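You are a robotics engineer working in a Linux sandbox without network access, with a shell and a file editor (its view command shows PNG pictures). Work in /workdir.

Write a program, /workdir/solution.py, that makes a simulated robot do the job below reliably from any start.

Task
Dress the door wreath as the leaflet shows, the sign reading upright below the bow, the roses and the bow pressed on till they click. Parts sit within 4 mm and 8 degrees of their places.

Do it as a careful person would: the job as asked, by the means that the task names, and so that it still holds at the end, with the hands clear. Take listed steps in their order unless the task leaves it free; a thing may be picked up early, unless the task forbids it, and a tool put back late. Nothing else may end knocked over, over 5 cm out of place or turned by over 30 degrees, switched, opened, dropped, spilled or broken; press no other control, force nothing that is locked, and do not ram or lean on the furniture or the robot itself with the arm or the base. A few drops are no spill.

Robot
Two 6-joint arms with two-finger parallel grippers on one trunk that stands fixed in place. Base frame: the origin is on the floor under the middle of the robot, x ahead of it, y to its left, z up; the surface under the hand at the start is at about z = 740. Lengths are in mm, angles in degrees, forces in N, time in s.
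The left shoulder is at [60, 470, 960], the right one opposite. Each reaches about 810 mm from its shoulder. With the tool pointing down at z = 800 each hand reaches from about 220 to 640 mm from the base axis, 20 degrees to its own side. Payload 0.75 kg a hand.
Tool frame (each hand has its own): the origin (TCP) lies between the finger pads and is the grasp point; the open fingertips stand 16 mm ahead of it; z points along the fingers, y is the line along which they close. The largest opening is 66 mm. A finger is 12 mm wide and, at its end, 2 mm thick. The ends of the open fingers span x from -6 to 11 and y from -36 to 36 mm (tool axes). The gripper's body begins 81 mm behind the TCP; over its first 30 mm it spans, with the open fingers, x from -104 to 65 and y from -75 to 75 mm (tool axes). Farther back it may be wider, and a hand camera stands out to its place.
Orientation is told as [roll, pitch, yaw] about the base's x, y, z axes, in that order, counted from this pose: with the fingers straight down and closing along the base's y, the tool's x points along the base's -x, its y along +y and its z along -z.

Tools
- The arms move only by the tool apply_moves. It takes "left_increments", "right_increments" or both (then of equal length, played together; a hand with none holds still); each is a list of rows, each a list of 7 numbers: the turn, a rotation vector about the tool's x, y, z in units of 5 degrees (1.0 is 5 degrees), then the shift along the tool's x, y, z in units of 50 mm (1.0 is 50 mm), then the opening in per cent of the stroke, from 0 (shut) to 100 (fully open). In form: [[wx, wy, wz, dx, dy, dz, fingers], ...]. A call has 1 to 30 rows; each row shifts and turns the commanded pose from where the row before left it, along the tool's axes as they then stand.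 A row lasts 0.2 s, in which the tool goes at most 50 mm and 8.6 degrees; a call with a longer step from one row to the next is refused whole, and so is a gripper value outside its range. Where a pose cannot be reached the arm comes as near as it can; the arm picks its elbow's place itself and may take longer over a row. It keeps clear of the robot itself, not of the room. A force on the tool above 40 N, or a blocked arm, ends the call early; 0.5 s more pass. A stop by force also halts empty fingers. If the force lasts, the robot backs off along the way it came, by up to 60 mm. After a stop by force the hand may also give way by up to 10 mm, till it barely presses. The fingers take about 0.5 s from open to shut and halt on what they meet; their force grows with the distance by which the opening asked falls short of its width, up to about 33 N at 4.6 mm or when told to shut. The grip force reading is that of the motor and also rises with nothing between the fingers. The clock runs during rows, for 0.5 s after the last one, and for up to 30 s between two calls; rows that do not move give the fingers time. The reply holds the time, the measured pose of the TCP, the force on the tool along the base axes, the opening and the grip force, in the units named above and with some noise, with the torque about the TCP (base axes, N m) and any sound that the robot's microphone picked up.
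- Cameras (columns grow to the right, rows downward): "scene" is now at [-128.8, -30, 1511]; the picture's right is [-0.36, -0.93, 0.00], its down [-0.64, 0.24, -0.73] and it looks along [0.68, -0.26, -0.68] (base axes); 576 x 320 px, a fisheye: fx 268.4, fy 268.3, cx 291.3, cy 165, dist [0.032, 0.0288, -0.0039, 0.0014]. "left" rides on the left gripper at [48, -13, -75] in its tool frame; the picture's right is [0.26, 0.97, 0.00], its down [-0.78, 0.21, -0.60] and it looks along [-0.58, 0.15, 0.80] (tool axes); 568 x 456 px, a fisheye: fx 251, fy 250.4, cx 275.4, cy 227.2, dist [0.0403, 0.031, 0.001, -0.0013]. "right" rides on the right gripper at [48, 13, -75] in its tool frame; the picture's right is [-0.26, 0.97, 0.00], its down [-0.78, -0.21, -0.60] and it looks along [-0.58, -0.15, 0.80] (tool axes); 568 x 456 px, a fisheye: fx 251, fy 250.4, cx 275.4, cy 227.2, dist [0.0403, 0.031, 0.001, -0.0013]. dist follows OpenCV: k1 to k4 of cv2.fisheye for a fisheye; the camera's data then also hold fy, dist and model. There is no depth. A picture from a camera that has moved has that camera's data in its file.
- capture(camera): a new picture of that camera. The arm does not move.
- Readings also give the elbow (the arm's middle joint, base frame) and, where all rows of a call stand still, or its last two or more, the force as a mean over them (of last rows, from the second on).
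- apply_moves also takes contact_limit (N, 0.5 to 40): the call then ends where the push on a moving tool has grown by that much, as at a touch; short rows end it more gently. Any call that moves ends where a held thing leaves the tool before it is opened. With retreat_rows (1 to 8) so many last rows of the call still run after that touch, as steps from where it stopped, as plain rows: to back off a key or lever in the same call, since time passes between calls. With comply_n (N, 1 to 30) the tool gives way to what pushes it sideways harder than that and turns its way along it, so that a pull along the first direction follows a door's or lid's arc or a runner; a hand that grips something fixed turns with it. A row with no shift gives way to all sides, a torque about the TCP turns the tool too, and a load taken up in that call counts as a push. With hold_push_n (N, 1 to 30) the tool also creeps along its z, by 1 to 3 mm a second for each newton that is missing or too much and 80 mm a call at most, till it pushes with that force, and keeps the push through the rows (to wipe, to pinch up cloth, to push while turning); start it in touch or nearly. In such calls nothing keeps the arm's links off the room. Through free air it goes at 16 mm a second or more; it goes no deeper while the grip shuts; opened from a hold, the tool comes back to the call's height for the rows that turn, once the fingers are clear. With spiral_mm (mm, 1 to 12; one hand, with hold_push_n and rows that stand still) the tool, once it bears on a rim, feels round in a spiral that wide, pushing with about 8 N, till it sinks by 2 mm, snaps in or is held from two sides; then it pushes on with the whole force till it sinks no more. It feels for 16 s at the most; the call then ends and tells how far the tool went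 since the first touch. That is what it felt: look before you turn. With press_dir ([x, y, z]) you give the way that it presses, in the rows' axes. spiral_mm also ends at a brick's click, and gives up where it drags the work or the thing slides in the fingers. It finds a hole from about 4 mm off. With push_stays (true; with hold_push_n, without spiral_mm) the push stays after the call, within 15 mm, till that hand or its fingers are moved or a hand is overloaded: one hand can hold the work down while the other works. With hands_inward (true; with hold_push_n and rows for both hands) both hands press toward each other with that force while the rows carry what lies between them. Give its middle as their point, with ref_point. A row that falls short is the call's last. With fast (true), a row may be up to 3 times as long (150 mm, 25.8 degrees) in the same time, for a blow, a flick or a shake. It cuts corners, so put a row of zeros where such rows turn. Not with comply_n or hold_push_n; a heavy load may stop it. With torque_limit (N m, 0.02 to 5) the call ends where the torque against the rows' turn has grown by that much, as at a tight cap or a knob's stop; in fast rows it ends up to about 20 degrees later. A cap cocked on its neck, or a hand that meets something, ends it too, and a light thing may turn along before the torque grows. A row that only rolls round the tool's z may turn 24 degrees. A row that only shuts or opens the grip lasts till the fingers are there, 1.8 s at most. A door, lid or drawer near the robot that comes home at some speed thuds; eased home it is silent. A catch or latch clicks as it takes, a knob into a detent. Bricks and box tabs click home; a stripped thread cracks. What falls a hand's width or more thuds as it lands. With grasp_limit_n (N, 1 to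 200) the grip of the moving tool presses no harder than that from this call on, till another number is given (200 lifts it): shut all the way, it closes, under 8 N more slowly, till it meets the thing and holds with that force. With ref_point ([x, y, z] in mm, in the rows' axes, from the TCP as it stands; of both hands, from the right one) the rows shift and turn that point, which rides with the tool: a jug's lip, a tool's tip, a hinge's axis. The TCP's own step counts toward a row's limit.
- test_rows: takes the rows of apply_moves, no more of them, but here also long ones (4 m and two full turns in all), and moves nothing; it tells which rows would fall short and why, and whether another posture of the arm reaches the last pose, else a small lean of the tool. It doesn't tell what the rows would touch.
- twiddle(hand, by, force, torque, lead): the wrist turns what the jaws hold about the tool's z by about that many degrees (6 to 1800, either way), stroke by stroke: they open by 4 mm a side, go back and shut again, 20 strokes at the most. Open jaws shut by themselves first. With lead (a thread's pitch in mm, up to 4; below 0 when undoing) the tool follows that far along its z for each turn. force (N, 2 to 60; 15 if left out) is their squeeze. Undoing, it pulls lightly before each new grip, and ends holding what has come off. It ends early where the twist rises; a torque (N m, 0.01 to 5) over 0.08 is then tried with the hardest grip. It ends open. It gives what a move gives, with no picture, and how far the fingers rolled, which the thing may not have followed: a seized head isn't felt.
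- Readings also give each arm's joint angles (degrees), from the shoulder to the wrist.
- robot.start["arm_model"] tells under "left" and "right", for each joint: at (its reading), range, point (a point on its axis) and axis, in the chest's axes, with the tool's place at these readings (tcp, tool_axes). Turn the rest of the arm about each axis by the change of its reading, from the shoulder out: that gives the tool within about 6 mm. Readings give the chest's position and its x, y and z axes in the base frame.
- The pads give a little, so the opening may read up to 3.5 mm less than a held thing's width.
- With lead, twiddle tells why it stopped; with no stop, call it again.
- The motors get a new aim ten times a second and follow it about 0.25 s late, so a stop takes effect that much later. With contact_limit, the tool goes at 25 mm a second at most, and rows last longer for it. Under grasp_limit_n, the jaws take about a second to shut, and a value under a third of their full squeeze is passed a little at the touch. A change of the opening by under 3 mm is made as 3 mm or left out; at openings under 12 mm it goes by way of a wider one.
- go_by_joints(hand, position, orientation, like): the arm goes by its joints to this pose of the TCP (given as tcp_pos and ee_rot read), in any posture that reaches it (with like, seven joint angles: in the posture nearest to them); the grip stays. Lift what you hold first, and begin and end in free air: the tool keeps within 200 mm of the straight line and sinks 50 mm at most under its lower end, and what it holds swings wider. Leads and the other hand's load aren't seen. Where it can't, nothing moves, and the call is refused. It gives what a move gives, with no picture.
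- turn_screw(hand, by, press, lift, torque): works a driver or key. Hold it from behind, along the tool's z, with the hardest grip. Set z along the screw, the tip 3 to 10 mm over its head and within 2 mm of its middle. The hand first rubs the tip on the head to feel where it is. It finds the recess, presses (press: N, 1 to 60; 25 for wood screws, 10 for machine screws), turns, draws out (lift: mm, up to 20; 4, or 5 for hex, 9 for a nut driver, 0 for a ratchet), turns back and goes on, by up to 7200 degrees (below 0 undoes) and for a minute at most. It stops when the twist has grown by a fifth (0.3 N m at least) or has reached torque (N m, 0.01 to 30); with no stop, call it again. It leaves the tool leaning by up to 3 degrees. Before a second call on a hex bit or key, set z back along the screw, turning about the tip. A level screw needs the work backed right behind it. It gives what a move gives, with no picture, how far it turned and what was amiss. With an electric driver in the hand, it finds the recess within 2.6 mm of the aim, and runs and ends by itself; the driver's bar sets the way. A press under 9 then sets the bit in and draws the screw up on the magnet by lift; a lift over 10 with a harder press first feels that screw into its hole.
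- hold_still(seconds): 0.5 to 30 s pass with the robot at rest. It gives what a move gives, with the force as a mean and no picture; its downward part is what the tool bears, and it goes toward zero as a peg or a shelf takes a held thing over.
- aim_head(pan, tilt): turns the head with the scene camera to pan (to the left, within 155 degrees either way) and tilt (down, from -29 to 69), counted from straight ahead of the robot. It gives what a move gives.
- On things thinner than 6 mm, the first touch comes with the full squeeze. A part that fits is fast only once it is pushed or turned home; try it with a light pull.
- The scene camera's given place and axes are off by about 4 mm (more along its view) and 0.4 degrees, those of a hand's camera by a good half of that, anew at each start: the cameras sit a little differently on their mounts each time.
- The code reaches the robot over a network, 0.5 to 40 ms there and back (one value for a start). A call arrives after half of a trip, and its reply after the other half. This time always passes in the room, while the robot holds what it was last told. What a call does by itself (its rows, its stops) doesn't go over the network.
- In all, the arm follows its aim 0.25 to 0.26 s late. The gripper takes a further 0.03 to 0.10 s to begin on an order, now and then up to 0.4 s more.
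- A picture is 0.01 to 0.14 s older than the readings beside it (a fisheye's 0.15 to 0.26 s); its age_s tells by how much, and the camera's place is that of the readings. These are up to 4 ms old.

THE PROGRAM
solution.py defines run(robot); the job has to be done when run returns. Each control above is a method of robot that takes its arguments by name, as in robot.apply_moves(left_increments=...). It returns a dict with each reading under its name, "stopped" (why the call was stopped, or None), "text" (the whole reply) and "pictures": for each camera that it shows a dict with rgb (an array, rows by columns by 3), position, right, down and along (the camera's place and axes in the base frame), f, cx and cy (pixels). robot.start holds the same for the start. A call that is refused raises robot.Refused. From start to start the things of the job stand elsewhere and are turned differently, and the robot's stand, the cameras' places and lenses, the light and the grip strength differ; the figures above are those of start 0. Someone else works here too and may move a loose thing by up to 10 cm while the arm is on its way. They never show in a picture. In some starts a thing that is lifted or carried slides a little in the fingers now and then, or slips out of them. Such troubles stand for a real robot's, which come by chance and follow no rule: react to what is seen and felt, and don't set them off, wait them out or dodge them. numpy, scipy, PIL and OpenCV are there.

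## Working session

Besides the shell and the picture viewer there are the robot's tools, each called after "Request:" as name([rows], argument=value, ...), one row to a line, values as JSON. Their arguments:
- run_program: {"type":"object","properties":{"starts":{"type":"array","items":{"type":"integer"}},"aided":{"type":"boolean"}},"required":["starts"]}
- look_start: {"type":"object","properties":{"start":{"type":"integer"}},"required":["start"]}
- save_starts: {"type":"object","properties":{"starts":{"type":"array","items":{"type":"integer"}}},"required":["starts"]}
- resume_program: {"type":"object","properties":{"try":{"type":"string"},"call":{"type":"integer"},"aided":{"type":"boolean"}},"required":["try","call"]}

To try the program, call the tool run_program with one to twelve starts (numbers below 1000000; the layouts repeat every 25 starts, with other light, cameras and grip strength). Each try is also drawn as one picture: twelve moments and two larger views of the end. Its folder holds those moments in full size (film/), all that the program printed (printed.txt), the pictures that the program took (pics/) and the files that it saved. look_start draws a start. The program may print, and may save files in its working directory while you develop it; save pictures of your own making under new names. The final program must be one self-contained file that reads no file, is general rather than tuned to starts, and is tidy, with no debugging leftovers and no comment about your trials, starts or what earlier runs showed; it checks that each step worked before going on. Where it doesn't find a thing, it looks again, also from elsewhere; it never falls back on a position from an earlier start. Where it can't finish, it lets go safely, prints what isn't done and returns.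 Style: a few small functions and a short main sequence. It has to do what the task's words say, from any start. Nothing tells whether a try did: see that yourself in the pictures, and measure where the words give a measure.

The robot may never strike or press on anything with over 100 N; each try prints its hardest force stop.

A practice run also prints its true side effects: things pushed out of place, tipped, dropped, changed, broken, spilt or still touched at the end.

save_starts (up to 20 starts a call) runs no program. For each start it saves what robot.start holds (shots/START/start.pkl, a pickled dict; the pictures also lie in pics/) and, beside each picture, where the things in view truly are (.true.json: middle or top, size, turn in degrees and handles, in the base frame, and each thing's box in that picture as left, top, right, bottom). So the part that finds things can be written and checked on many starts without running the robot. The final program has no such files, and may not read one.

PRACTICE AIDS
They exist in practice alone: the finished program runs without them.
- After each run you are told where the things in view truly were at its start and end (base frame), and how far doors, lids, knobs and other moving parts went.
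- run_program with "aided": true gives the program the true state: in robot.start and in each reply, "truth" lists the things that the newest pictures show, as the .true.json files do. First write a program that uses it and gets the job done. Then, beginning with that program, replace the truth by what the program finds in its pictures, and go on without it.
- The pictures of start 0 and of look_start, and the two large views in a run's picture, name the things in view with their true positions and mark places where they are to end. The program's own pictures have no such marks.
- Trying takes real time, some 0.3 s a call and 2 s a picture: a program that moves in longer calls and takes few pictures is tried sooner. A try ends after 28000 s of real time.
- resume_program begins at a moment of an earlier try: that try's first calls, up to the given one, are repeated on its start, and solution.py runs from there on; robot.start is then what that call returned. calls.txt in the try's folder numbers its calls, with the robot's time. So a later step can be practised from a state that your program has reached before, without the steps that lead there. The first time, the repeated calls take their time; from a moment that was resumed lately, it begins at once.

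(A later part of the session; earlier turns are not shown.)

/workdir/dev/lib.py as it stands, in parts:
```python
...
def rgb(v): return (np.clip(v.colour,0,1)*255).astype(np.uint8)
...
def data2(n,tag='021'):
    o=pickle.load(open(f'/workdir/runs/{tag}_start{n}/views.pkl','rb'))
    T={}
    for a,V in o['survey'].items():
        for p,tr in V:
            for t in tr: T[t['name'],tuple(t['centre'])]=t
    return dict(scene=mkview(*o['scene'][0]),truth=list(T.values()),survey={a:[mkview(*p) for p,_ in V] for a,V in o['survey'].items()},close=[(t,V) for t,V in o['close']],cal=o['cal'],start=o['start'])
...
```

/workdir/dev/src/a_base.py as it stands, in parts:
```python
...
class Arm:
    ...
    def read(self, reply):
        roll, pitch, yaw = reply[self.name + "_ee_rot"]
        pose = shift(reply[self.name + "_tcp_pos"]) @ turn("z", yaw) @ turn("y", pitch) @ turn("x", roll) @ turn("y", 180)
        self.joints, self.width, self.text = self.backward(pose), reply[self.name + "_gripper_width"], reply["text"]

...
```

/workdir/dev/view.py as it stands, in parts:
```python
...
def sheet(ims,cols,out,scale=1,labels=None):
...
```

```bash
cd /workdir/dev; cat src/b_view.py src/c_fit.py src/d_kinds.py
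```

```text
# ---------------------------------------------------------------- pictures

CELL = 3  # mm that a cell of an overhead image spans
FINGER = [[(x, y, z) for x, z, thick in corners for y in (0, thick)] for corners in (
    [(11, 16, 2.5), (-1, 16, 2.5), (24, -44, 20), (-11, -63, 24), (24, -63, 24)],
    [(24, -44, 20), (34, -54, 23), (34, -64, 23), (30, -81, 26), (-14, -81, 26), (-11, -63, 24)])]


def finger_solids(width, steps=7):
    """The fingers at an opening, as convex point sets in the tool frame."""
    blend = np.linspace(0, 1, steps)[:, None, None, None]
    solids = [(np.array(part) + [0, width / 2, 0]) * [1, side, 1] for part in FINGER for side in (-1, 1)]
    return [np.unique((solid[:, None] * blend + solid[None] * (1 - blend)).reshape(-1, 3), axis=0) for solid in solids]


def camera_pose(picture):
    pose = shift(picture["position"])
    pose[:3, :3] = Rotation.from_matrix(np.transpose([picture["right"], picture["down"], picture["along"]])).as_matrix()
    return pose


def blur(image, sigma):
    return cv2.GaussianBlur(image.astype(np.float32), (0, 0), sigma)


def sample(image, pixels):
    return cv2.remap(image, np.array(pixels, np.float32, ndmin=3), None, cv2.INTER_LINEAR)


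class View:
    """A picture with its lens, the place that it was taken from, and the pixels that nothing hides."""

    def __init__(self, picture, arm=None):
        self.focus, self.centre = np.array([picture["f"], picture["fy"]]), np.array([picture["cx"], picture["cy"]])
        self.dist, self.pose = picture["dist"], camera_pose(picture)
        self.colour, self.layers = blur(picture["rgb"] / 255, 0.6), {}
        rows, columns = np.indices(self.colour.shape[:2])
        self.clear = (np.hypot(columns - self.centre[0], rows - self.centre[1]) < 1.12 * self.focus[0]).astype(np.float32)
        self.clear[:3], self.clear[-3:], self.clear[:, :3], self.clear[:, -3:] = 0, 0, 0, 0
        if arm:
            self.joints = arm.backward(self.pose @ inverse(arm.mount))
            self.tool, self.pose = arm.tool(self.joints), arm.eye(self.joints, arm.errors)
            self.hide(self.tool, finger_solids(arm.width), 6)

    def layer(self, feature):
        """The image that a feature function makes of the picture."""
        if feature not in self.layers:
            self.layers[feature] = feature(self.colour).astype(np.float32)
        return self.layers[feature]

    def hide(self, pose, solids, margin):
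        """Leave the pixels of convex solids out of what is measured."""
        for solid in solids:
            hull = cv2.convexHull(np.clip(self.project(apply(pose, solid)), -2000, 2000).astype(np.int32))
            cv2.fillConvexPoly(self.clear, hull, 0)
            cv2.polylines(self.clear, [hull], True, 0, 2 * margin)

    def lens(self, local):
        """Pixels of points in the camera's frame."""
        radius = np.maximum(norm(local[..., :2]), 1e-9)
        angle = np.arctan2(radius, local[..., 2])
        bent = angle * np.polyval([*self.dist[::-1], 1], angle ** 2)
        return self.centre + self.focus * local[..., :2] * (bent / radius)[..., None]

    def project(self, points):
        return self.lens(apply(inverse(self.pose), points))


def redness(colour):
    red, green, blue = cv2.split(colour)
    return ramp((red - np.maximum(green, blue)) / (red + 0.03), 0.4, 0.6)


def greenness(colour):
    red, green, blue = cv2.split(colour)
    return ramp((green - np.maximum(red, blue)) / (green + 0.06), 0.04, 0.14)


def goldness(colour):
    red, green, blue = cv2.split(colour)
    return ramp((green - blue) / (green + 0.03), 0.3, 0.55) * (red > green)


def warmth(colour):
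    red, green, blue = cv2.split(colour)
    return ramp((red - blue) / (red + 0.03), 0.1, 0.25) * (green > blue)


def greyness(colour):
    return 1 - ramp((colour.max(2) - colour.min(2)) / (colour.max(2) + 0.03), 0.1, 0.45)


def whiteness(colour):
    return colour.min(2) ** 2


def novelty(colour):
    """How much each pixel stands out from the smooth board or table around it."""
    root = np.sqrt(colour)
    return ramp(norm(root - cv2.medianBlur((root * 255).astype(np.uint8), 17) / 255), 0.02, 0.07)


def petals(colour):
    """Grey and finely figured, as the white roses are."""
    figured = cv2.morphologyEx(novelty(colour).astype(np.float32), cv2.MORPH_CLOSE, np.ones((7, 7)))
    return figured * (0.4 + 0.6 * greyness(colour)) * (1 - redness(colour))


def ribbon(colour):
    """Golden and finely figured, as the bow is."""
    return (0.7 * goldness(colour) + 0.3 * warmth(colour)) * (0.3 + 0.7 * novelty(colour))


def grid(centre, half, step=CELL):
    """Places on the level of the centre."""
    x, y = np.meshgrid(*(np.arange(-h, h + step / 2, step) for h in np.broadcast_to(half, 2)), indexing="ij")
    return np.dstack([x, y, 0 * x]) + centre


def overhead(views, places, *features):
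    """Each feature's mean at the places over the views that show them; near views count more."""
    total, weights = np.zeros((len(features),) + places.shape[:2]), 0.05
    for view in views:
        pixels = view.project(places)
        weight = sample(view.clear, pixels) * np.minimum((350 / norm(places - view.pose[:3, 3])) ** 3, 1)
        total, weights = total + [weight * sample(view.layer(feature), pixels) for feature in features], weights + weight
    return total / weights


def mean_over(image, kernel):
    return cv2.filter2D(image, -1, kernel / kernel.sum(), borderType=cv2.BORDER_CONSTANT)


def around(image, outer, inner=0):
    """Mean of an overhead image over a disc or a ring around each cell."""
    radius = norm(grid([0, 0, 0], outer // CELL * CELL))
    return mean_over(image, (radius <= outer) & (radius >= inner))


def oblong(image, half, yaw):
    """Mean of an overhead image over a turned rectangle around each cell."""
    places = apply(turn("z", -yaw), grid([0, 0, 0], norm(half) // CELL * CELL))
    return mean_over(image, (abs(places[..., :2]) <= half).all(2))


def peak(places, score):
    return places.reshape(-1, 3)[score.argmax()], score.max()


# ----------------------------------------------------------- outline fitting

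def outline(project, solids, spacing=3.0):
    """Points on the outline of a union of convex solids, and their outward normals in the picture."""
    hulls = []
    for solid, pixels in zip(solids, np.split(project(np.concatenate(solids)), np.cumsum([len(s) for s in solids]))):
        order = cv2.convexHull(pixels.astype(np.float32), returnPoints=False)[:, 0]
        order = np.append(order, order[0])
        sides = np.diff(pixels[order], axis=0)
        lengths = norm(sides) + 1e-9
        along, outward = np.append(0, np.cumsum(lengths)), sides[:, ::-1] * [1, -1] / lengths[:, None]
        stops = np.arange(0, along[-1], spacing)
        side = np.searchsorted(along, stops, "right") - 1
        share = ((stops - along[side]) / lengths[side])[:, None]
        hulls.append((solid[order[side]] * (1 - share) + solid[order[side + 1]] * share, outward[side],
                      pixels[order[side]] + sides[side] * share, outward, (pixels[order[:-1]] * outward).sum(1)))
    points, normals, pixels = (np.concatenate([hull[k] for hull in hulls]) for k in range(3))
    free = np.all([((pixels + 1.5 * normals) @ outward.T - levels).max(1) > 0.5 for *_, outward, levels in hulls], 0)
    return points[free], normals[free]


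def edges(view, feature, pixels, normals, reach):
    """How far along each normal the thing seems to end, and how sure that is.

    Its edge is a change of colour with calm beyond it, or one at which the thing's feature falls."""
    steps = np.arange(-reach - 3, reach + 8)
    lines = pixels[:, None] + normals[:, None] * steps[:, None]
    colour, inside = sample(view.layer(np.sqrt), lines), sample(view.layer(feature), lines)
    change, at = norm(colour[:, 2:] - colour[:, :-2]), np.arange(2 * reach + 1) + 2
    before, peak, after = (change[:, at + k] for k in (-1, 0, 1))
    beyond = np.mean([change[:, at + k] for k in (3, 4, 5, 6)], 0)
    fall = ramp(inside[:, at - 1] - inside[:, at + 3], -0.15, 0.35)
    sure = (peak >= before) * (peak > after) * (peak / (peak + 0.04 + 3 * beyond) + peak / (peak + 0.04) * fall) / 2 * ramp(fall, -0.1, 0.2)
    best = np.arange(len(pixels)), np.argmax(sure * np.exp(-0.5 * (steps[at + 1] / reach) ** 2), 1)
    between = 0.5 * (before - after)[best] / np.minimum((before - 2 * peak + after)[best], -1e-6)
    return best[1] - reach + np.clip(between, -0.5, 0.5), sure[best]


def fit(views, solids, feature, place, sigma, reaches, start=None):
    """Parameters that lay the solids' outline on the edges in the views, and how well it then lies.

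    place(parameters, view) is the pose of the solids in the camera's frame; sigma is each parameter's spread."""
    sigma = np.array(sigma, float)
    x = 0 * sigma if start is None else start
    for reach in reaches:
        rows = [np.zeros((0, len(x) + len(views) + 2))]
        for view, bias in zip(views, 0.3 * np.eye(len(views))):
            pose = place(x, view)
            points, normals = outline(lambda p: view.lens(apply(pose, p)), solids)
            pixels, *moved = view.lens(apply(np.array([pose] + [place(x + step, view) for step in np.diag(sigma) / 100]), points))
            slopes = 100 * ((moved - pixels) * normals).sum(2).T
            found = np.c_[slopes, np.tile(bias, (len(pixels), 1)), np.transpose(edges(view, feature, pixels, normals, reach))]
            rows.append(found[sample(view.clear, pixels)[0] > 0.9])
        rows = np.concatenate(rows)
        slope, miss, sure = rows[:, :-2], rows[:, -2], rows[:, -1]
        pull, left = np.r_[-x / sigma, np.zeros(len(views))], miss
        for scale in (1, 0.5, 0.3, 0.3):
            trust = 2 * sure ** 2 / (1 + (left / (scale * reach)) ** 2)
            step = np.linalg.solve(slope.T @ (slope * trust[:, None]) + np.eye(len(pull)), slope.T @ (trust * miss) + pull)
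            left = miss - slope @ step
        x = x + step[:len(x)] * sigma
    return x, np.sum(sure * np.exp(-(left / 2.5) ** 2)) / (len(left) + 15)


def refine(views, solids, feature, pose, sigma, reaches=(8, 5, 3, 3), pivot=(0, 0, 0)):
    """The pose, shifted and turned about a pivot along the base's axes, that fits the views best, and how well."""
    pivot, eyes = apply(pose, pivot), {view: inverse(view.pose) for view in views}

    def moved(x):
        return shift(pivot + x[:3], x[3:]) @ shift(-pivot) @ pose

    x, score = fit(views, solids, feature, lambda x, view: eyes[view] @ moved(x), sigma, reaches)
    return moved(x), score


# ------------------------------------------------------------------- parts
# A part's frame lies at the foot of its hole, with x toward the top of the wreath.

def rose_solids(wide, high):
    bloom = lathe([(9.3, 10), (18.3, 13.9), (23.5, 21.8), (26.2, 32), (25.4, 39), (14.9, 42.2)])
    return [bloom * [wide, wide, high], lathe([(6.5, 0), (6.5, 10)], 12)]


def rosette_solids():
    half = np.array([(7, 3, 2.4), (14, 9, 4.5), (22, 12.4, 6.3), (30, 12.3, 6.8), (38, 8.3, 5.6), (44.7, 0, 3.4)])
    return [apply(turn("z", 72 * k - 90), np.r_[half, half * [1, -1, 1]]) for k in range(5)] + [lathe([(8, 0), (8, 10)], 16)]


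def bow_solids():
    angle = np.arange(12) * np.pi / 6
    out, up = np.sin(angle / 2), np.sin(angle)
    half = [np.concatenate([apply(turn("z", swing), np.c_[length * out, side * (5 + 3.5 * out), 18.3 + height * up])
                            for side in (-1, 1)]) for swing, length, height in ((73, 40.4, 7), (102.2, 34.6, 8.1))]
    half.append(np.array([(-5, 0, 18.6), (-4, 7, 18.6), (-37, 25, 9.7), (-44, 10, 10.3)]))
    return half + [solid * [1, -1, 1] for solid in half] + [lathe([(4, 17), (6.5, 22), (4, 28)], 8), lathe([(6.5, 0), (6.5, 14)], 12)]


def loop_solids():
    return [lathe([(7.8, 0), (7.8, 10.4)], 16), box((6, 26), (-3.6, 3.6), (0, 3)), lathe([(23.6, 0.2), (23.6, 2.2)], 32) + [47, 0, 0]]


def wire_score(figured):
    return 2 * (around(figured, 25, 19) - around(figured, 14) - around(figured, 38, 30))


def plate_score(figured, grey):
    plate = figured + grey
    return np.max([1.8 * (oblong(plate, (21, 114), yaw) - oblong(plate, (39, 132), yaw)) for yaw in range(0, 180, 6)], 0)


def rests(*tilts):
    """Ways to lie: for each tilt, given as (degrees, toward, step of yaw, period of yaw), all its yaws."""
    return [turn("z", yaw + toward) @ turn("y", tilt) @ turn("z", -toward)
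            for tilt, toward, step, period in tilts for yaw in range(0, period, step)]


@dataclass(eq=False)
class Kind:
    """What the parts of one sort have in common."""
    name: str
    seats: list  # (peg or None for the ring's middle, height over the pegs' discs) of each
    solids: list  # its shape, as convex point sets
    feature: callable  # what tells it from its background
    middle: tuple  # the point at which it is spotted
    level: float  # the usual height of that point
    clues: list  # features whose overhead images go into score
    score: callable
    rests: list  # orientations in which it may lie
    bulk: list  # (x, y, radius, top) of cylinders that hold it
    grip: float  # height at which the finger tips hold it
    width: float  # its width there
    period: int = 360  # degrees after which it looks the same
    spins: tuple = tuple(range(0, 360, 6))  # directions in which the hand may lean over it
    clicks: bool = False


DIAGONALS = (1, 3, 7, 5)
ROSETTE = Kind("leaf rosette", [(peg, 0) for peg in DIAGONALS[::-1]], rosette_solids(), greenness, (0, 0, 5), 753, [greenness],
               lambda green: around(green, 36), rests((0, 0, 12, 72)), [(0, 0, 42, 6), (0, 0, 8, 10)], 5.5, 15, period=72)
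SIGN = Kind("sign", [(None, 0)], [box((-20, 20), (-112, 112), (0.8, 4.5))], greyness, (0, 0, 5), 763, [novelty, greyness],
            plate_score, rests((0, 0, 6, 180)), [(0, y, 23, 5) for y in range(-96, 97, 32)], -3, 39, spins=(90, 270))
LOOP = Kind("hanging loop", [(0, 0)], loop_solids(), novelty, (47, 0, 2), 751, [novelty],
            wire_score, rests((0, 0, 15, 360)), [(0, 0, 8, 10), (47, 0, 25, 3)], 4.5, 15)
RED = Kind("red rose", [(peg, 11.5) for peg in DIAGONALS], rose_solids(1, 1), redness, (0, 0, 27), 770, [redness],
           lambda red: around(red, 21), rests((0, 0, 1, 1), (56, 0, 30, 360)), [(0, 0, 27, 43)], 19, 51, period=6, clicks=True)
WHITE = Kind("white rose", [(peg, 11.5) for peg in (2, 4, 6)], rose_solids(0.87, 0.965), petals, (0, 0, 26), 770, [petals],
             lambda grey: around(grey, 19) - 0.5 * around(grey, 42, 32), RED.rests, [(0, 0, 24, 41)], 18, 44, period=6, clicks=True)
BOW = Kind("bow", [(0, 11.5)], bow_solids(), goldness, (-6, 0, 18), 762, [ribbon], lambda gold: 1.5 * around(gold, 27),
           rests((0, 0, 20, 360), (46, 0, 20, 360), (30, 105, 20, 360), (30, -105, 20, 360)), [(-4, 0, 43, 27)], 19.5, 14,
           spins=(90, 270), clicks=True)
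LEAFLET_ORDER = (ROSETTE, SIGN, LOOP, RED, WHITE, BOW)
```

```bash
cd /workdir/dev; cat src/e_ring.py src/f_find.py src/g_plan.py src/x_log.py e11.py lib.py
```

```text
# -------------------------------------------------------------------- ring

PEGS = 100 * heading(45 * np.arange(8))
ERROR_SIGMA = [1.5, 1, 1, 3, 2, 3, 2, 2, 2, 0.3, 0.3, 0.3, 0.3, 0.3, 0.3]


def peg_solids(covered=0.0):
    """What shows of a peg under parts of that thickness."""
    shank = [lathe([(3.2, covered), (3.2, 10)], 12)] if covered < 10 else []
    return shank + [lathe([(2.1, 10), (2.1, 17), (1.1, 20)], 12)] + ([] if covered else [lathe([(9.2, 0), (9.2, -1.2)])])


def ring_centre(views, near, half):
    """Middle of the best ring of leaves on the table, and how much of it shows."""
    places = grid([*near[:2], 770], half)
    green, = overhead(views, places, greenness)
    score = around(green, 122, 78) - 0.5 * around(green, 55)
    return peak(places + (DISC - 770) * UP, score)


def spot_pegs(view, near):
    """Bearings and pixels of the white peg discs, found without trusting the camera's pose."""
    centre = ring_centre([view], near, 190)[0] + UP
    places = grid(centre, 150, 1.5)
    white, clear = (sample(image, view.project(places)) for image in (view.colour.min(2), view.clear))
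    spots = (blur(white, 3) - blur(white, 9)) * (blur(clear, 4) > 0.97) * (abs(norm(places - centre) - 100) < 18)
    peaks = places[(spots == cv2.dilate(spots, np.ones((21, 21)))) & (spots > 0.45 * spots.max())]
    angles = bearing(peaks - centre)
    regular = abs(wrap(angles - peg_phase(angles), 45)) < 9
    return angles[regular], view.project(peaks[regular])


def peg_phase(angles):
    return np.degrees(np.angle(np.exp(8j * np.radians(angles)).sum())) / 8


def calibrate(arm, views, near):
    """The arm's errors and the bare ring's pose that agree best with the views, and each view's agreement."""
    spots = [spot_pegs(view, near) for view in views]
    yaw = peg_phase(np.concatenate([angles for angles, _ in spots]))
    sigma, solids = np.r_[6, 6, 10, ERROR_SIGMA], [solid + peg for peg in PEGS for solid in peg_solids()]

    def ring(x):
        return shift(near + [x[0], x[1], 0]) @ turn("z", yaw + x[2])

    def place(x, view):
        return inverse(arm.eye(view.joints, x[3:])) @ ring(x)

    def cost(x):
        misses = [view.lens(apply(place(x, view), PEGS[np.rint((angles - yaw) / 45).astype(int) % 8] + UP)) - pixels
                  for view, (angles, pixels) in zip(views, spots)]
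        return np.r_[np.concatenate(misses).ravel() / 2, x / sigma]

    x = least_squares(cost, least_squares(cost, 0 * sigma, loss="soft_l1").x, loss="cauchy").x
    x, _ = fit(views, solids, whiteness, place, sigma, (4, 3, 2, 2), x)
    return x[3:], ring(x), [fit([view], solids, whiteness, lambda _, v: place(x, v), [1], [2])[1] for view in views]


def viewpoint(arm, target, azimuth, tilt, distance, sight=(-0.33, 0.1, 0.94), lowest=855):
    """A reachable tool pose from which the hand camera sees a target along a line of sight, or None."""
    pose = leaning([0, 0, 0], azimuth, tilt)
    ray = pose[:3, :3] @ (np.array(sight) * [1, -arm.side, 1])
    poses = shift(target - np.outer(distance + np.arange(0, 250, 10), ray) - pose[:3, :3] @ arm.mount[:3, 3]) @ pose
    return next(iter(poses[(poses[:, 2, 3] >= lowest) & (arm.margin(poses) > 0)]), None)


def ring_views(arm, centre):
    """Pictures of the ring from postures that differ enough to tell the joints' errors apart."""
    views, toward = [], bearing(centre - arm.shoulder)
    for swing, tilt, spin, aside, distance in [(0, 10, 0, 0, 300), (-45, 20, -10, -40, 220), (-35, 35, 25, 30, 180),
                                               (0, 35, -30, 0, 170), (35, 35, -20, -30, 180), (45, 20, 10, 40, 220),
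                                               (25, 5, 20, 0, 200), (-25, 5, -20, 0, 200), (0, 25, 0, 0, 150)]:
        for short in range(0, 200, 30):
            target = centre + aside * heading(toward + 90) - short * heading(toward)
            pose = viewpoint(arm, target, toward + swing, tilt, distance)
            if pose is not None and arm.margin(pose @ turn("z", spin)) > 0:
                arm.travel(pose @ turn("z", spin))
                views.append(arm.look())
                break
    return views


def views_of(arm, targets, distance, **sight):
    """A picture of each (target, swing, tilt); the hand swings less, or stays short of it, where it must."""
    views = []
    for target, swing, tilt in targets:
        toward = bearing(target - arm.shoulder)
        poses = (viewpoint(arm, target - short * heading(toward), toward + swing * share, tilt + 12 * (1 - share), distance, **sight)
                 for short in range(0, 200, 25) for share in (1, 0.6))
        pose = next((pose for pose in poses if pose is not None), None)
        if pose is not None:
            arm.travel(pose)
            views.append(arm.look())
    return views


def survey_views(arm, middle):
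    """Pictures of the arm's half of the table, taken past the finger tips."""
    stops = [(-140, 420, 5), (110, 400, 15), (110, 220, 15), (-140, 230, 5), (-120, 30, 10), (80, 30, 20)]
    return views_of(arm, [(middle + [x, -arm.side * y, 0], 0, tilt) for x, y, tilt in stops], 290, sight=(-0.12, 0, 1))


def close_views(arm, target, distance=150):
    return views_of(arm, [(target, swing, tilt) for swing, tilt in ((-40, 20), (40, 20), (0, 5))], distance)


# ----------------------------------------------------------- finding the parts

def tilt_of(pose):
    return arccos(pose[..., 2, 2])


def recognise(kind, views, near):
    """The pose of the part of this kind near a place, and how well it fits the close views."""
    tries = []
    for rise in (-9, -3, 3, 9):
        places = grid(near + rise * UP, kind.radius + 45 + 90 * (kind is SIGN))
        tries.append(peak(places, kind.score(*overhead(views, places, *kind.clues)) - ramp(norm(places - near), 20, 120)))
    middle = max(tries, key=lambda found: found[1])[0]

    def fitted(pose, reaches):
        lean = 8 if tilt_of(pose) > 10 or kind is ROSETTE else 1
        return refine(views, kind.solids, kind.feature, pose, [6, 6, 6, lean, lean, 10], reaches, kind.middle)

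    rough = [fitted(shift(middle) @ rest @ shift(-np.array(kind.middle)), (12, 8, 4)) for rest in kind.rests]
    rough.sort(key=lambda found: -found[1])
    return max((fitted(pose, (6, 4, 3, 3)) for pose, _ in rough[:6]), key=lambda found: found[1])


# ---------------------------------------------------------------- planning

SPINS, TILTS, HOVER = np.arange(0, 360, 6), np.arange(-45, 46, 5), 32
BOARD_HALF = np.array([180, 400])


def grasps(kind):
    """Tool poses in a part's frame, by the direction and the amount of the hand's lean."""
    deep = 13 * (kind.width > 40)
    points = np.c_[5 + 0.12 * TILTS * (not deep), 0 * TILTS, 16 - deep + 0 * TILTS]
    return leaning((kind.grip + deep) * UP, SPINS[:, None], TILTS) @ shift(-points)


def hand_points(width):
    """Points that outline the fingers, the camera and the gripper's body."""
    rim = [(x, y, z) for x in (-104, -60, -20, 20, 65) for y in range(-75, 76, 25) for z in (-81, -111)
           if abs(y) == 75 or x in (-104, 65) or z == -81]
    return np.concatenate(finger_solids(width, 4)[:2] + [box((24, 34), (-width / 2 - 23, width / 2 + 23), (-54,)), rim])


def cylinders(parts):
    """(x, y, radius, top) of the room that these (kind, pose) take."""
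    rows = [[*apply(pose, (x, y, top / 2))[:2], radius, max(apply(pose, (x, y, top))[2], apply(pose, lathe([(radius, top / 2)]) + [x, y, 0])[:, 2].max())]
            for kind, pose in parts for x, y, radius, top in kind.bulk]
    return np.array(rows).reshape(-1, 4)


def ring_cylinders(ring):
    body = apply(ring, 100 * heading(np.arange(0, 360, 15)))
    return np.r_[body @ np.eye(3, 4) * [1, 1, 0, 0] + [0, 0, 22, DISC - 4], apply(ring, PEGS) @ np.eye(3, 4) * [1, 1, 0, 0] + [0, 0, 3, PEG_TOP]]


def floor(board, points):
    return np.where((abs(apply(inverse(board), points)[..., :2]) < BOARD_HALF).all(-1), BOARD, TABLE)


def strain(arm, poses, width, board, obstacles):
    """How awkward each tool pose is; infinite where it is out of reach or the hand would hit something."""
    margin = np.minimum(arm.margin(poses), arm.margin(shift(HOVER * UP) @ poses) + 3)
    cost, near = np.full(margin.shape, np.inf), margin > 3
    points, q = apply(poses[near], hand_points(width)), arm.solve(poses[near])
    gap = np.full(len(points), 30.0)
    for x, y, radius, top in obstacles:
        gap = np.minimum(gap, np.maximum(np.hypot(points[..., 0] - x, points[..., 1] - y) - radius, points[..., 2] - top).min(1))
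    low = (points[..., 2] - floor(board, points)).min(1)
    x, y, z = np.moveaxis(apply(inverse(board), points), -1, 0)
    outside = np.maximum(np.minimum(x - 190 - z / 3, 330 - abs(y)), np.minimum(y - 430, 70 - z)).max(1, initial=0)
    cost[near] = np.where((gap > 1) & (low > 0), 4 * np.exp(-margin[near] / 8) + 6 * np.exp(-gap / 4) + 2 * np.exp(-low / 3), np.inf)
    cost[near] += np.minimum(outside / 15, 3) + (q[:, 3] / 110) ** 2 + (q[:, 5] / 160) ** 2 + np.exp(-(q[:, 4] - 12) / 12)
    return cost


def table(arm, kind, pose, board, obstacles, spins=None):
    """Strain of every grasp of a part at a pose."""
    cost, allowed = np.full((len(SPINS), len(TILTS)), np.inf), np.isin(SPINS, spins or kind.spins)
    obstacles = obstacles[norm(obstacles[:, :2] - pose[:2, 3]) < 200]
    cost[allowed] = strain(arm, pose @ grasps(kind)[allowed], opening(kind), board, obstacles) + ((TILTS - 30) / 50) ** 2
    return cost


def opening(kind):
    return min(kind.width + 20, 66)




# ---- development logging
import pickle, time, traceback
LOG=[]
np.set_printoptions(precision=2,suppress=True,linewidth=220)
def say(*a): print(f'[{len(LOG)}]',*a,file=open('notes.txt','a'))
class Spy:
    def __init__(s,robot): s.r=robot; s.start=robot.start; s.Refused=robot.Refused
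    def __getattr__(s,name):
        def call(**kw):
            r=getattr(s.r,name)(**kw); LOG.append((name,kw,r)); return r
        return call
def truth(r,name): return [t for t in r.get('truth',[]) if name in t['name']]
def heard(r): return [l for l in r['text'].split('\n') if not l.startswith(('left_','right_','time_s','chest','head pan')) and 'joints allow' not in l]
def run(robot):
    spy=Spy(robot); t=time.time()
    try: main(spy)
    except Exception: say(traceback.format_exc()); print(traceback.format_exc()[-600:])
    finally:
        say('real time',time.time()-t,'cpu',time.process_time())
        pickle.dump((robot.start,LOG,KEEP),open('log.pkl','wb'))
KEEP={}
def main(robot):
    A={n:Arm(robot,n) for n in('left','right')}
    for a in A.values(): a.home()
    robot.aim_head(pan=0,tilt=48)
    out={'cal':{},'close':[],'survey':{}}
    def pack(v,a):
        r=[x for x in LOG if x[0]=='capture']; return None
    REC=[]
    look=Arm.look
    def spy(a):
        v=look(a); r=LOG[-1][2]; v.pack=(r['pictures'][a.name]['rgb'],v.pose,v.focus,v.centre,v.dist,(a.name,v.tool,a.width)); v.truth=r['truth']; v.pic=r['pictures'][a.name]; return v
    Arm.look=spy
    for n,a in A.items():
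        for rep in range(3):
            r=robot.capture(camera='scene'); sv=View(r['pictures']['scene']); c,s=ring_centre([sv],[490,30],(250,300))
            V=ring_views(a,c); a.home()
            e,ring,sc=calibrate(a,V,c); t=truth(robot.capture(camera='scene'),'vine ring')[0]
            say(n,'scene',c,s,'truth',t['centre'],'cal',ring[:3,3],e,np.round(sc,2))
            if min(sc)>.3: break
        a.errors=e; a.base=shift([*t['centre'][:2],DISC])@turn('z',wrap(t['yaw'],45))@inverse(ring)
        out['cal'][n]=([v.pic for v in V],c,e,a.base)
    r=robot.capture(camera='scene'); sv=View(r['pictures']['scene']); out['scene']=((r['pictures']['scene']['rgb'],sv.pose,sv.focus,sv.centre,sv.dist),r['truth'])
    b=[t for t in robot.start['truth']+r['truth'] if 'board' in t['name']]
    mid=np.array([*(b[0]['centre'] if b else c)[:2],760.]); T={}
    for n,a in A.items():
        V=survey_views(a,mid); a.home(); out['survey'][n]=[(v.pack,v.truth) for v in V]
        for v in V:
            for t in v.truth: T[t['name'],tuple(t['centre'])]=t
    for a in A.values():
        for t in T.values():
            if not any(k in t['name'] for k in('rose','sign','loop','bow')): continue
            p=np.array(t['centre'],float)
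            if (p[1]>mid[1])!=(a.name=='left'): continue
            if t['name'] in('leaf rosette','red rose head') and not t['tilt']>3 and sum(c[0]['name']==t['name'] for c in out['close'])>=1: continue
            V=close_views(a,p,200 if 'sign' in t['name'] else 150)
            out['close'].append((t,[(v.pack,min([x for x in v.truth if x['name']==t['name']] or [None],key=lambda x:0 if x is None else norm(x['centre']-p))) for v in V]))
        a.home()
    out['start']=robot.start
    pickle.dump(out,open('views.pkl','wb')); LOG[:]=[]
import sys, glob, pickle, time
sys.path.insert(0,'/workdir/dev')
for f in sorted(glob.glob('/workdir/dev/src/[a-w]_*.py')): exec(compile(open(f).read(),f,'exec'))
from view import sheet
from truths import truth as truth0
np.set_printoptions(precision=2,suppress=True,linewidth=220)
class Rb:
    def __init__(s,start): s.start=start
def shot(n): return pickle.load(open(f'/workdir/shots/{n}/start.pkl','rb'))
def rgb(v): return (np.clip(v.colour,0,1)*255).astype(np.uint8)
def crop(view,c,half,solids=(),n=300,gamma=1,solids2=()):
    eye=view.pose[:3,3]; d=np.asarray(c,float)-eye; D=norm(d); d/=D
    r=np.cross(d,[0,0,1.]); r/=norm(r); u=np.cross(r,d); a=np.linspace(-half,half,n)
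    uv=view.project(c+a[None,:,None]*r-a[:,None,None]*u).astype(np.float32)
    im=cv2.remap(rgb(view),uv,None,cv2.INTER_CUBIC)
    if gamma!=1: im=(255*(im/255.)**gamma).astype(np.uint8)
    for S,col in((solids,(0,255,255)),(solids2,(255,0,255))):
      if len(S):
        P,N=outline(view.project,S,3.0); ok=sample(view.clear,view.project(P))[0]>.9; Q=P-eye; Q=Q*(D/(Q@d))[:,None]
        for x,y,o in zip(Q@r,Q@u,ok): cv2.circle(im,(int(round((x+half)/(2*half)*(n-1))),int(round((half-y)/(2*half)*(n-1)))),1 if o else 0,col,-1)
    return im
def mkview(im,pose,focus,centre,dist,hand=None):
    v=View(dict(rgb=im,f=focus[0],fy=focus[1],cx=centre[0],cy=centre[1],dist=list(dist),position=pose[:3,3],right=pose[:3,0],down=pose[:3,1],along=pose[:3,2]))
    if hand is not None: v.name,v.tool=hand[:2]; v.hide(v.tool,finger_solids(hand[2]),6)
    return v
def data(n,tag='020'):
    o=pickle.load(open(f'/workdir/runs/{tag}_start{n}/views.pkl','rb'))
    return dict(scene=mkview(*o['scene'][0]),truth=o['scene'][1],survey=[mkview(*p) for p,_ in o['survey']],close=[(t,[mkview(*p) for p,_ in V],[x for _,x in V]) for t,V in o['close']])
def runlog(tag): return pickle.load(open(glob.glob(f'/workdir/runs/{tag}')[0]+'/log.pkl','rb'))
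def u8(x): return (np.clip(x,0,1)*255).astype(np.uint8)
KN={'red rose head':RED,'white rose head':WHITE,'leaf rosette':ROSETTE,'gold bow':BOW,'hanging loop':LOOP,'welcome sign':SIGN}
def tpose(t):
    k=KN[t['name']]; off={BOW:[12,0,0],LOOP:[-31.5,0,0],ROSETTE:[0,4.2,0]}.get(k,[0,0,0]); z=t['foot_top_z'][0]
    if k is LOOP and z in(748,739): z+=1
    return shift([*t['centre'][:2],z])@turn('z',t['yaw']+90)@shift(off)
def data2(n,tag='021'):
    o=pickle.load(open(f'/workdir/runs/{tag}_start{n}/views.pkl','rb'))
    T={}
    for a,V in o['survey'].items():
        for p,tr in V:
            for t in tr: T[t['name'],tuple(t['centre'])]=t
    return dict(scene=mkview(*o['scene'][0]),truth=list(T.values()),survey={a:[mkview(*p) for p,_ in V] for a,V in o['survey'].items()},close=[(t,V) for t,V in o['close']],cal=o['cal'],start=o['start'])
def tboard(n):
    b=[t for t in truth0(n%25) if 'board' in t['name']][0]; return shift(b['centre'])@turn('z',b['yaw']+90)
```

```bash
cd /workdir; ls; ls tmp runs | head -120; cat tmp/det.py tmp/p1.py tmp/f2.py dev/truths.py dev/view.py
```

```text
__pycache__
dev
old
pics
runs
shots
solution.py
start0
tmp
runs:
002_start1
004_start0
005_start16
006_start0
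006_start7
006_start9
007_start21
007_start22
008_start7
009_start7
010_start7
011_start7
012_start7
013_start7
014_start0
015_start0
016_start0
017_start0
018_start0
019_start0
020_start1
020_start13
020_start16
020_start2
020_start22
020_start24
021_start0
021_start1
021_start10
021_start11
021_start2
021_start3
021_start4
021_start5
021_start6
021_start7
021_start8
021_start9

tmp:
R.pkl
a.png
b.png
c1.py
cal1.pkl
det.py
f1.py
f2.py
m2.py
models.py
p1.py
t.py
t2.py
v1.py
v2.py
exec(open('/workdir/dev/lib.py').read())
LEV={RED:770,WHITE:770,ROSETTE:753,BOW:763,LOOP:751,SIGN:763}
for n in range(12):
    D=data2(n); b=tboard(n)[:3,3]; ring=[t for t in D['truth'] if 'vine' in t['name']][0]['centre']; line=f'{n}: '
    for name,k in KN.items():
        side='left' if k in(ROSETTE,SIGN) else 'right'; V=D['survey'][side]
        P=grid([b[0]+30,b[1]+(200 if side=='left' else -200),LEV[k]],(300,390)); S=k.score(*overhead(V,P,*k.clues))*(norm((P-ring)[...,:2])>135)
        S=S*np.where(P[...,0]>b[0]+195,.6,1)
        T=[t for t in D['truth'] if t['name']==name]; line+=f'| {k.name[:5]} '
        for i in range(k.count+1):
            p,s=peak(P,S); S=S*(norm(P-p)>(k.radius*1.6 if k is not SIGN else 120))
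            d=min([norm((p-(apply(tpose(t),k.middle) if t['tilt']<5 else t['centre']))[:2]) for t in T] or [99])
            line+=f'{s:.2f}'+(f'/{d:.0f} ' if d<25 else 'X ')
    print(line)
exec(open('/workdir/dev/lib.py').read())
A={n:Arm(Rb(shot(0)),n) for n in('left','right')}
def seat(ring,s): return ring@shift((0 if s[0] is None else PEGS[s[0]])+s[1]*UP)
# bow seat feasibility vs top peg position
ring0=lambda x,y:shift([x,y,DISC])
print('bow seat, right arm; rows x, cols y')
ys=range(-120,121,20); print('    ',*[f'{y:5d}' for y in ys])
for x in range(370,520,15):
    row=[]
    for y in ys:
        ring=ring0(x,y); placed=[(k,seat(ring,s)) for k in(RED,WHITE) for s in k.seats]
        row.append(table(A['right'],BOW,seat(ring,BOW.seats[0]),shift([x+60,y,749]),cylinders(placed)).min())
    print(x,*[f'{r:5.1f}' for r in row])
print('worst red/white seat right arm')
for x in range(370,520,30):
    row=[]
    for y in ys:
        ring=ring0(x,y); placed=[]; w=0
        for k in(RED,WHITE):
            for s in k.seats:
                w=max(w,table(A['right'],k,seat(ring,s),shift([x+60,y,749]),cylinders(placed)).min()); placed.append((k,seat(ring,s)))
        row.append(w)
    print(x,*[f'{r:5.1f}' for r in row])
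print('rosettes left arm')
for x in range(370,520,30):
    print(x,*[f'{max(table(A["left"],ROSETTE,seat(ring0(x,y),s),shift([x+60,y,749]),cylinders([])).min() for s in ROSETTE.seats):5.1f}' for y in ys])
t0=time.time(); table(A['right'],RED,seat(ring0(400,0),RED.seats[0]),shift([460,0,749]),ring_cylinders(ring0(400,0))); print(time.time()-t0,len(hand_points(30)))
print('bow picks')
for n in range(25):
    T=truth0(n); t=[t for t in T if 'bow' in t['name']][0]; P=tpose(t); ob=cylinders([(KN[u['name']],tpose(u)) for u in T if 'rose h' in u['name'] and u['tilt']<5])
    best=[]
    for lim in(0,10,20,30):
        best.append(min(table(A['right'],BOW,P@shift([0,0,19.5],[0,a,b])@shift([0,0,-19.5]),tboard(n),ob).min() for a in range(-lim,lim+1,10) for b in range(-lim,lim+1,10)))
    print(n,t['tilt'],round(norm((P[:3,3]-A['right'].shoulder)[:2])),np.round(best,1),end=' | ')
exec(open('/workdir/dev/lib.py').read())
ims=[]; lab=[]; R={}
def cases():
    for n in range(12):
        for t,V in data2(n)['close']:
            tt=[x for _,x in V if x]
            if tt and norm(np.subtract(tt[0]['centre'],tt[-1]['centre']))<1 and norm(np.subtract(tt[0]['centre'],t['centre']))<25: yield n,tt[0],[mkview(*p) for p,_ in V]
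    for n in(13,16,22,24):
        for t,V,T in data(n)['close']:
            if V and T[-1] and norm(np.subtract(T[-1]['centre'],t['centre']))<2: yield n,t,V
only=sys.argv[1:]
rng=np.random.default_rng(0)
for n,t,V in cases():
    k=KN[t['name']]
    if only and not any(o in k.name for o in only): continue
    P=tpose(t); near=apply(P,k.middle) if t['tilt']<5 else np.array(t['centre'],float); near=near+rng.normal(0,7,3); near[2]=k.level
    t0=time.time(); Q,s=recognise(k,V,near); dt=time.time()-t0
    e=Q[:3,3]-P[:3,3]; dy=wrap(bearing(Q[:,0])-bearing(P[:,0]),{ROSETTE:72,RED:1e-3,WHITE:1e-3,SIGN:180}.get(k,360))
    bad=abs(tilt_of(Q)-t['tilt'])>10 or t['tilt']<5 and (norm(e)>5 or abs(dy)>4)
    R.setdefault(k.name,[]).append((norm(e) if t['tilt']<5 else np.nan,s,dt))
    if bad or t['tilt']>5:
        print(n,k.name,'BAD' if bad else '',t['tilt'],round(tilt_of(Q)),e.round(1),round(dy),round(s,2),'mid z',round(apply(Q,k.middle)[2]),'toward',round(wrap(bearing(Q[:,2])-bearing(Q[:,0]))))
        for v in V[:3:2]: ims.append(crop(v,apply(Q,k.middle),125 if k is SIGN else 55,[apply(Q,s) for s in k.solids],220)); lab.append(f'{n} {s:.2f} T{t["tilt"]}')
for k,r in R.items(): r=np.array(r); print(k,len(r),'err med/max',np.nanmedian(r[:,0]).round(1),np.nanmax(r[:,0]).round(1),'score min/med',r[:,1].min().round(2),np.median(r[:,1]).round(2),'time',r[:,2].mean().round(1))
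sheet(ims[:48],8,'tmp/a.png',1,lab)
import json, pickle, glob, sys
def truth(n):
    th={}
    for c in ['scene','left','right']:
        for t in json.load(open(f'shots/{n}/pics/000_{c}.true.json'))['things']:
            th[(t['name'],tuple(t['centre']))]=t
    return list(th.values())
if __name__=='__main__':
  for n in range(25):
    s=pickle.load(open(f'shots/{n}/start.pkl','rb'))
    print('== start',n,s['left_tcp_pos'],s['right_tcp_pos'],s['head pan, tilt'], s['chest position'])
    d={}
    for t in truth(n):
        d.setdefault(t['name'],[]).append('(%d,%d,%d|%d%s)'%(*t['centre'],t['yaw'],' T%d'%t['tilt'] if t['tilt'] else ''))
    print('   ', '; '.join(k+' '+' '.join(v) for k,v in sorted(d.items())))
import pickle, cv2, numpy as np, sys, glob
def caps(run):
    d=glob.glob(f'/workdir/runs/{run}*')[0]
    L=pickle.load(open(d+'/log.pkl','rb'))
    return [(e[1],e[4]['pictures'][e[1]],e[3]) for e in L if e[0]=='cap']
def sheet(ims,cols,out,scale=1,labels=None):
    ims=[cv2.resize(np.ascontiguousarray(i),None,fx=scale,fy=scale,interpolation=cv2.INTER_CUBIC) for i in ims]
    h=max(i.shape[0] for i in ims); w=max(i.shape[1] for i in ims)
    rows=(len(ims)+cols-1)//cols
    S=np.zeros((rows*h,cols*w,3),np.uint8)
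    for k,i in enumerate(ims):
        if i.ndim==2: i=np.dstack([i]*3)
        S[k//cols*h:k//cols*h+i.shape[0],k%cols*w:k%cols*w+i.shape[1]]=i
        if labels: cv2.putText(S,str(labels[k]),(k%cols*w+3,k//cols*h+16),0,0.55,(255,255,0),2)
    cv2.imwrite(out,S[...,::-1])
if __name__=='__main__':
    C=caps(sys.argv[1]); cols=int(sys.argv[2]); sc=float(sys.argv[3]); idx=[int(a) for a in sys.argv[4:]] or range(len(C))
    sheet([C[i][1]['rgb'][::-1,::-1] if C[i][0]!='scene' else C[i][1]['rgb'] for i in idx],cols,'/workdir/tmp/a.png',sc,list(idx))
```

View /workdir/start0/pics/000_scene.png

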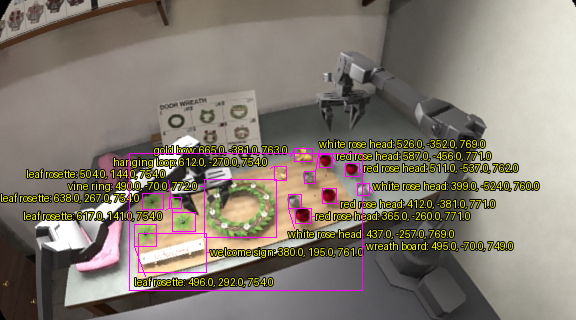

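```bash
cd /workdir; cat > tmp/t.py <<'E'
exec(open('/workdir/dev/lib.py').read())
for n in range(25):
    T=truth0(n); d={}
    for t in T:
        k={'red rose head':'R','white rose head':'W','leaf rosette':'L','gold bow':'B','hanging loop':'H','welcome sign':'S','vine ring':'O','wreath board':'D'}.get(t['name'])
        if k: d.setdefault(k,[]).append('%d,%d'%tuple(t['centre'][:2])+(',y%d'%t['yaw'] if k in 'BHSO' else '')+('T' if t['tilt']>5 else ''))
    print(n,' '.join(k+':'+' '.join(d.get(k,[])) for k in 'DOSHB'))
D=data2(4)
ims=[rgb(v)[::-1,::-1] for a in('left','right') for v in D['survey'][a]]
sheet(ims,4,'tmp/a.png',.7)
E
python3 tmp/t.py
```

```text
0 D:495,-70 O:490,-70,y-90 S:380,195,y-90 H:612,-270,y-90 B:665,-381,y179
1 D:534,27 O:562,23,y4 S:419,292,y-90 H:652,-173,y-90 B:674,-387,y64T
2 D:495,-70 O:490,-70,y-90 S:380,195,y-90 H:612,-270,y-90 B:724,-299,y73
3 D:495,80 O:490,80,y-90 S:380,345,y-90 H:612,-120,y-90 B:649,-258,y45
4 D:538,-65 O:533,-64,y-91 S:426,202,y-91 H:652,-266,y-91 B:704,-458,y64
5 D:495,30 O:413,27,y-95 S:380,295,y-90 H:609,-132,y-71 B:621,-275,y-36
6 D:445,80 O:440,80,y-90 S:330,345,y-90 H:562,-120,y-90 B:667,-282,y-167
7 D:495,30 O:490,30,y-90 S:380,295,y-90 H:612,-170,y-90 B:654,-273,y-58
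8 D:495,38 O:490,38,y-87 S:368,298,y-87 H:611,-139,y125 B:656,-304,y74
9 D:495,-20 O:490,-20,y-90 S:380,245,y-90 H:612,-220,y-90 B:708,-326,y-148
10 D:495,-20 O:490,-20,y-90 S:380,245,y-90 H:612,-220,y-90 B:662,-395,y-99
11 D:495,-20 O:448,-31,y-89 S:380,245,y-90 H:612,-220,y-90 B:764,-366,y23
12 D:508,-13 O:503,-13,y-91 S:397,254,y-91 H:605,-220,y114 B:747,-318,y-95
13 D:495,-20 O:490,-20,y-90 S:380,245,y-90 H:612,-220,y-90 B:633,-332,y-167
14 D:495,30 O:490,30,y-90 S:380,295,y-90 H:612,-170,y-90 B:666,-346,y-180
15 D:495,80 O:490,80,y-90 S:380,345,y-90 H:600,-115,y-118 B:748,-226,y-145
16 D:445,130 O:440,130,y-90 S:330,395,y-90 H:554,-62,y48 B:592,-201,y-100
17 D:445,80 O:440,80,y-90 S:330,345,y-90 H:612,-64,y-163 B:697,-237,y-67
18 D:495,-70 O:490,-70,y-90 S:380,195,y-90 H:612,-270,y-90 B:647,-458,y-36
19 D:445,130 O:422,130,y-178 S:330,395,y-90 H:620,68,y-89 B:683,-232,y-70
20 D:545,-20 O:540,-20,y-90 S:430,245,y-90 H:662,-220,y-90 B:759,-387,y123
21 D:495,30 O:422,10,y179 S:380,295,y-90 H:626,100,y-36 B:633,-316,y-54
22 D:495,30 O:490,30,y-90 S:380,295,y-90 H:597,-184,y37 B:684,-319,y-102T
23 D:487,128 O:516,114,y-2 S:371,392,y-90 H:329,32,y-87 B:601,-172,y-90
24 D:495,30 O:490,30,y-90 S:380,295,y-90 H:612,-170,y-90 B:641,-376,y173T
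```

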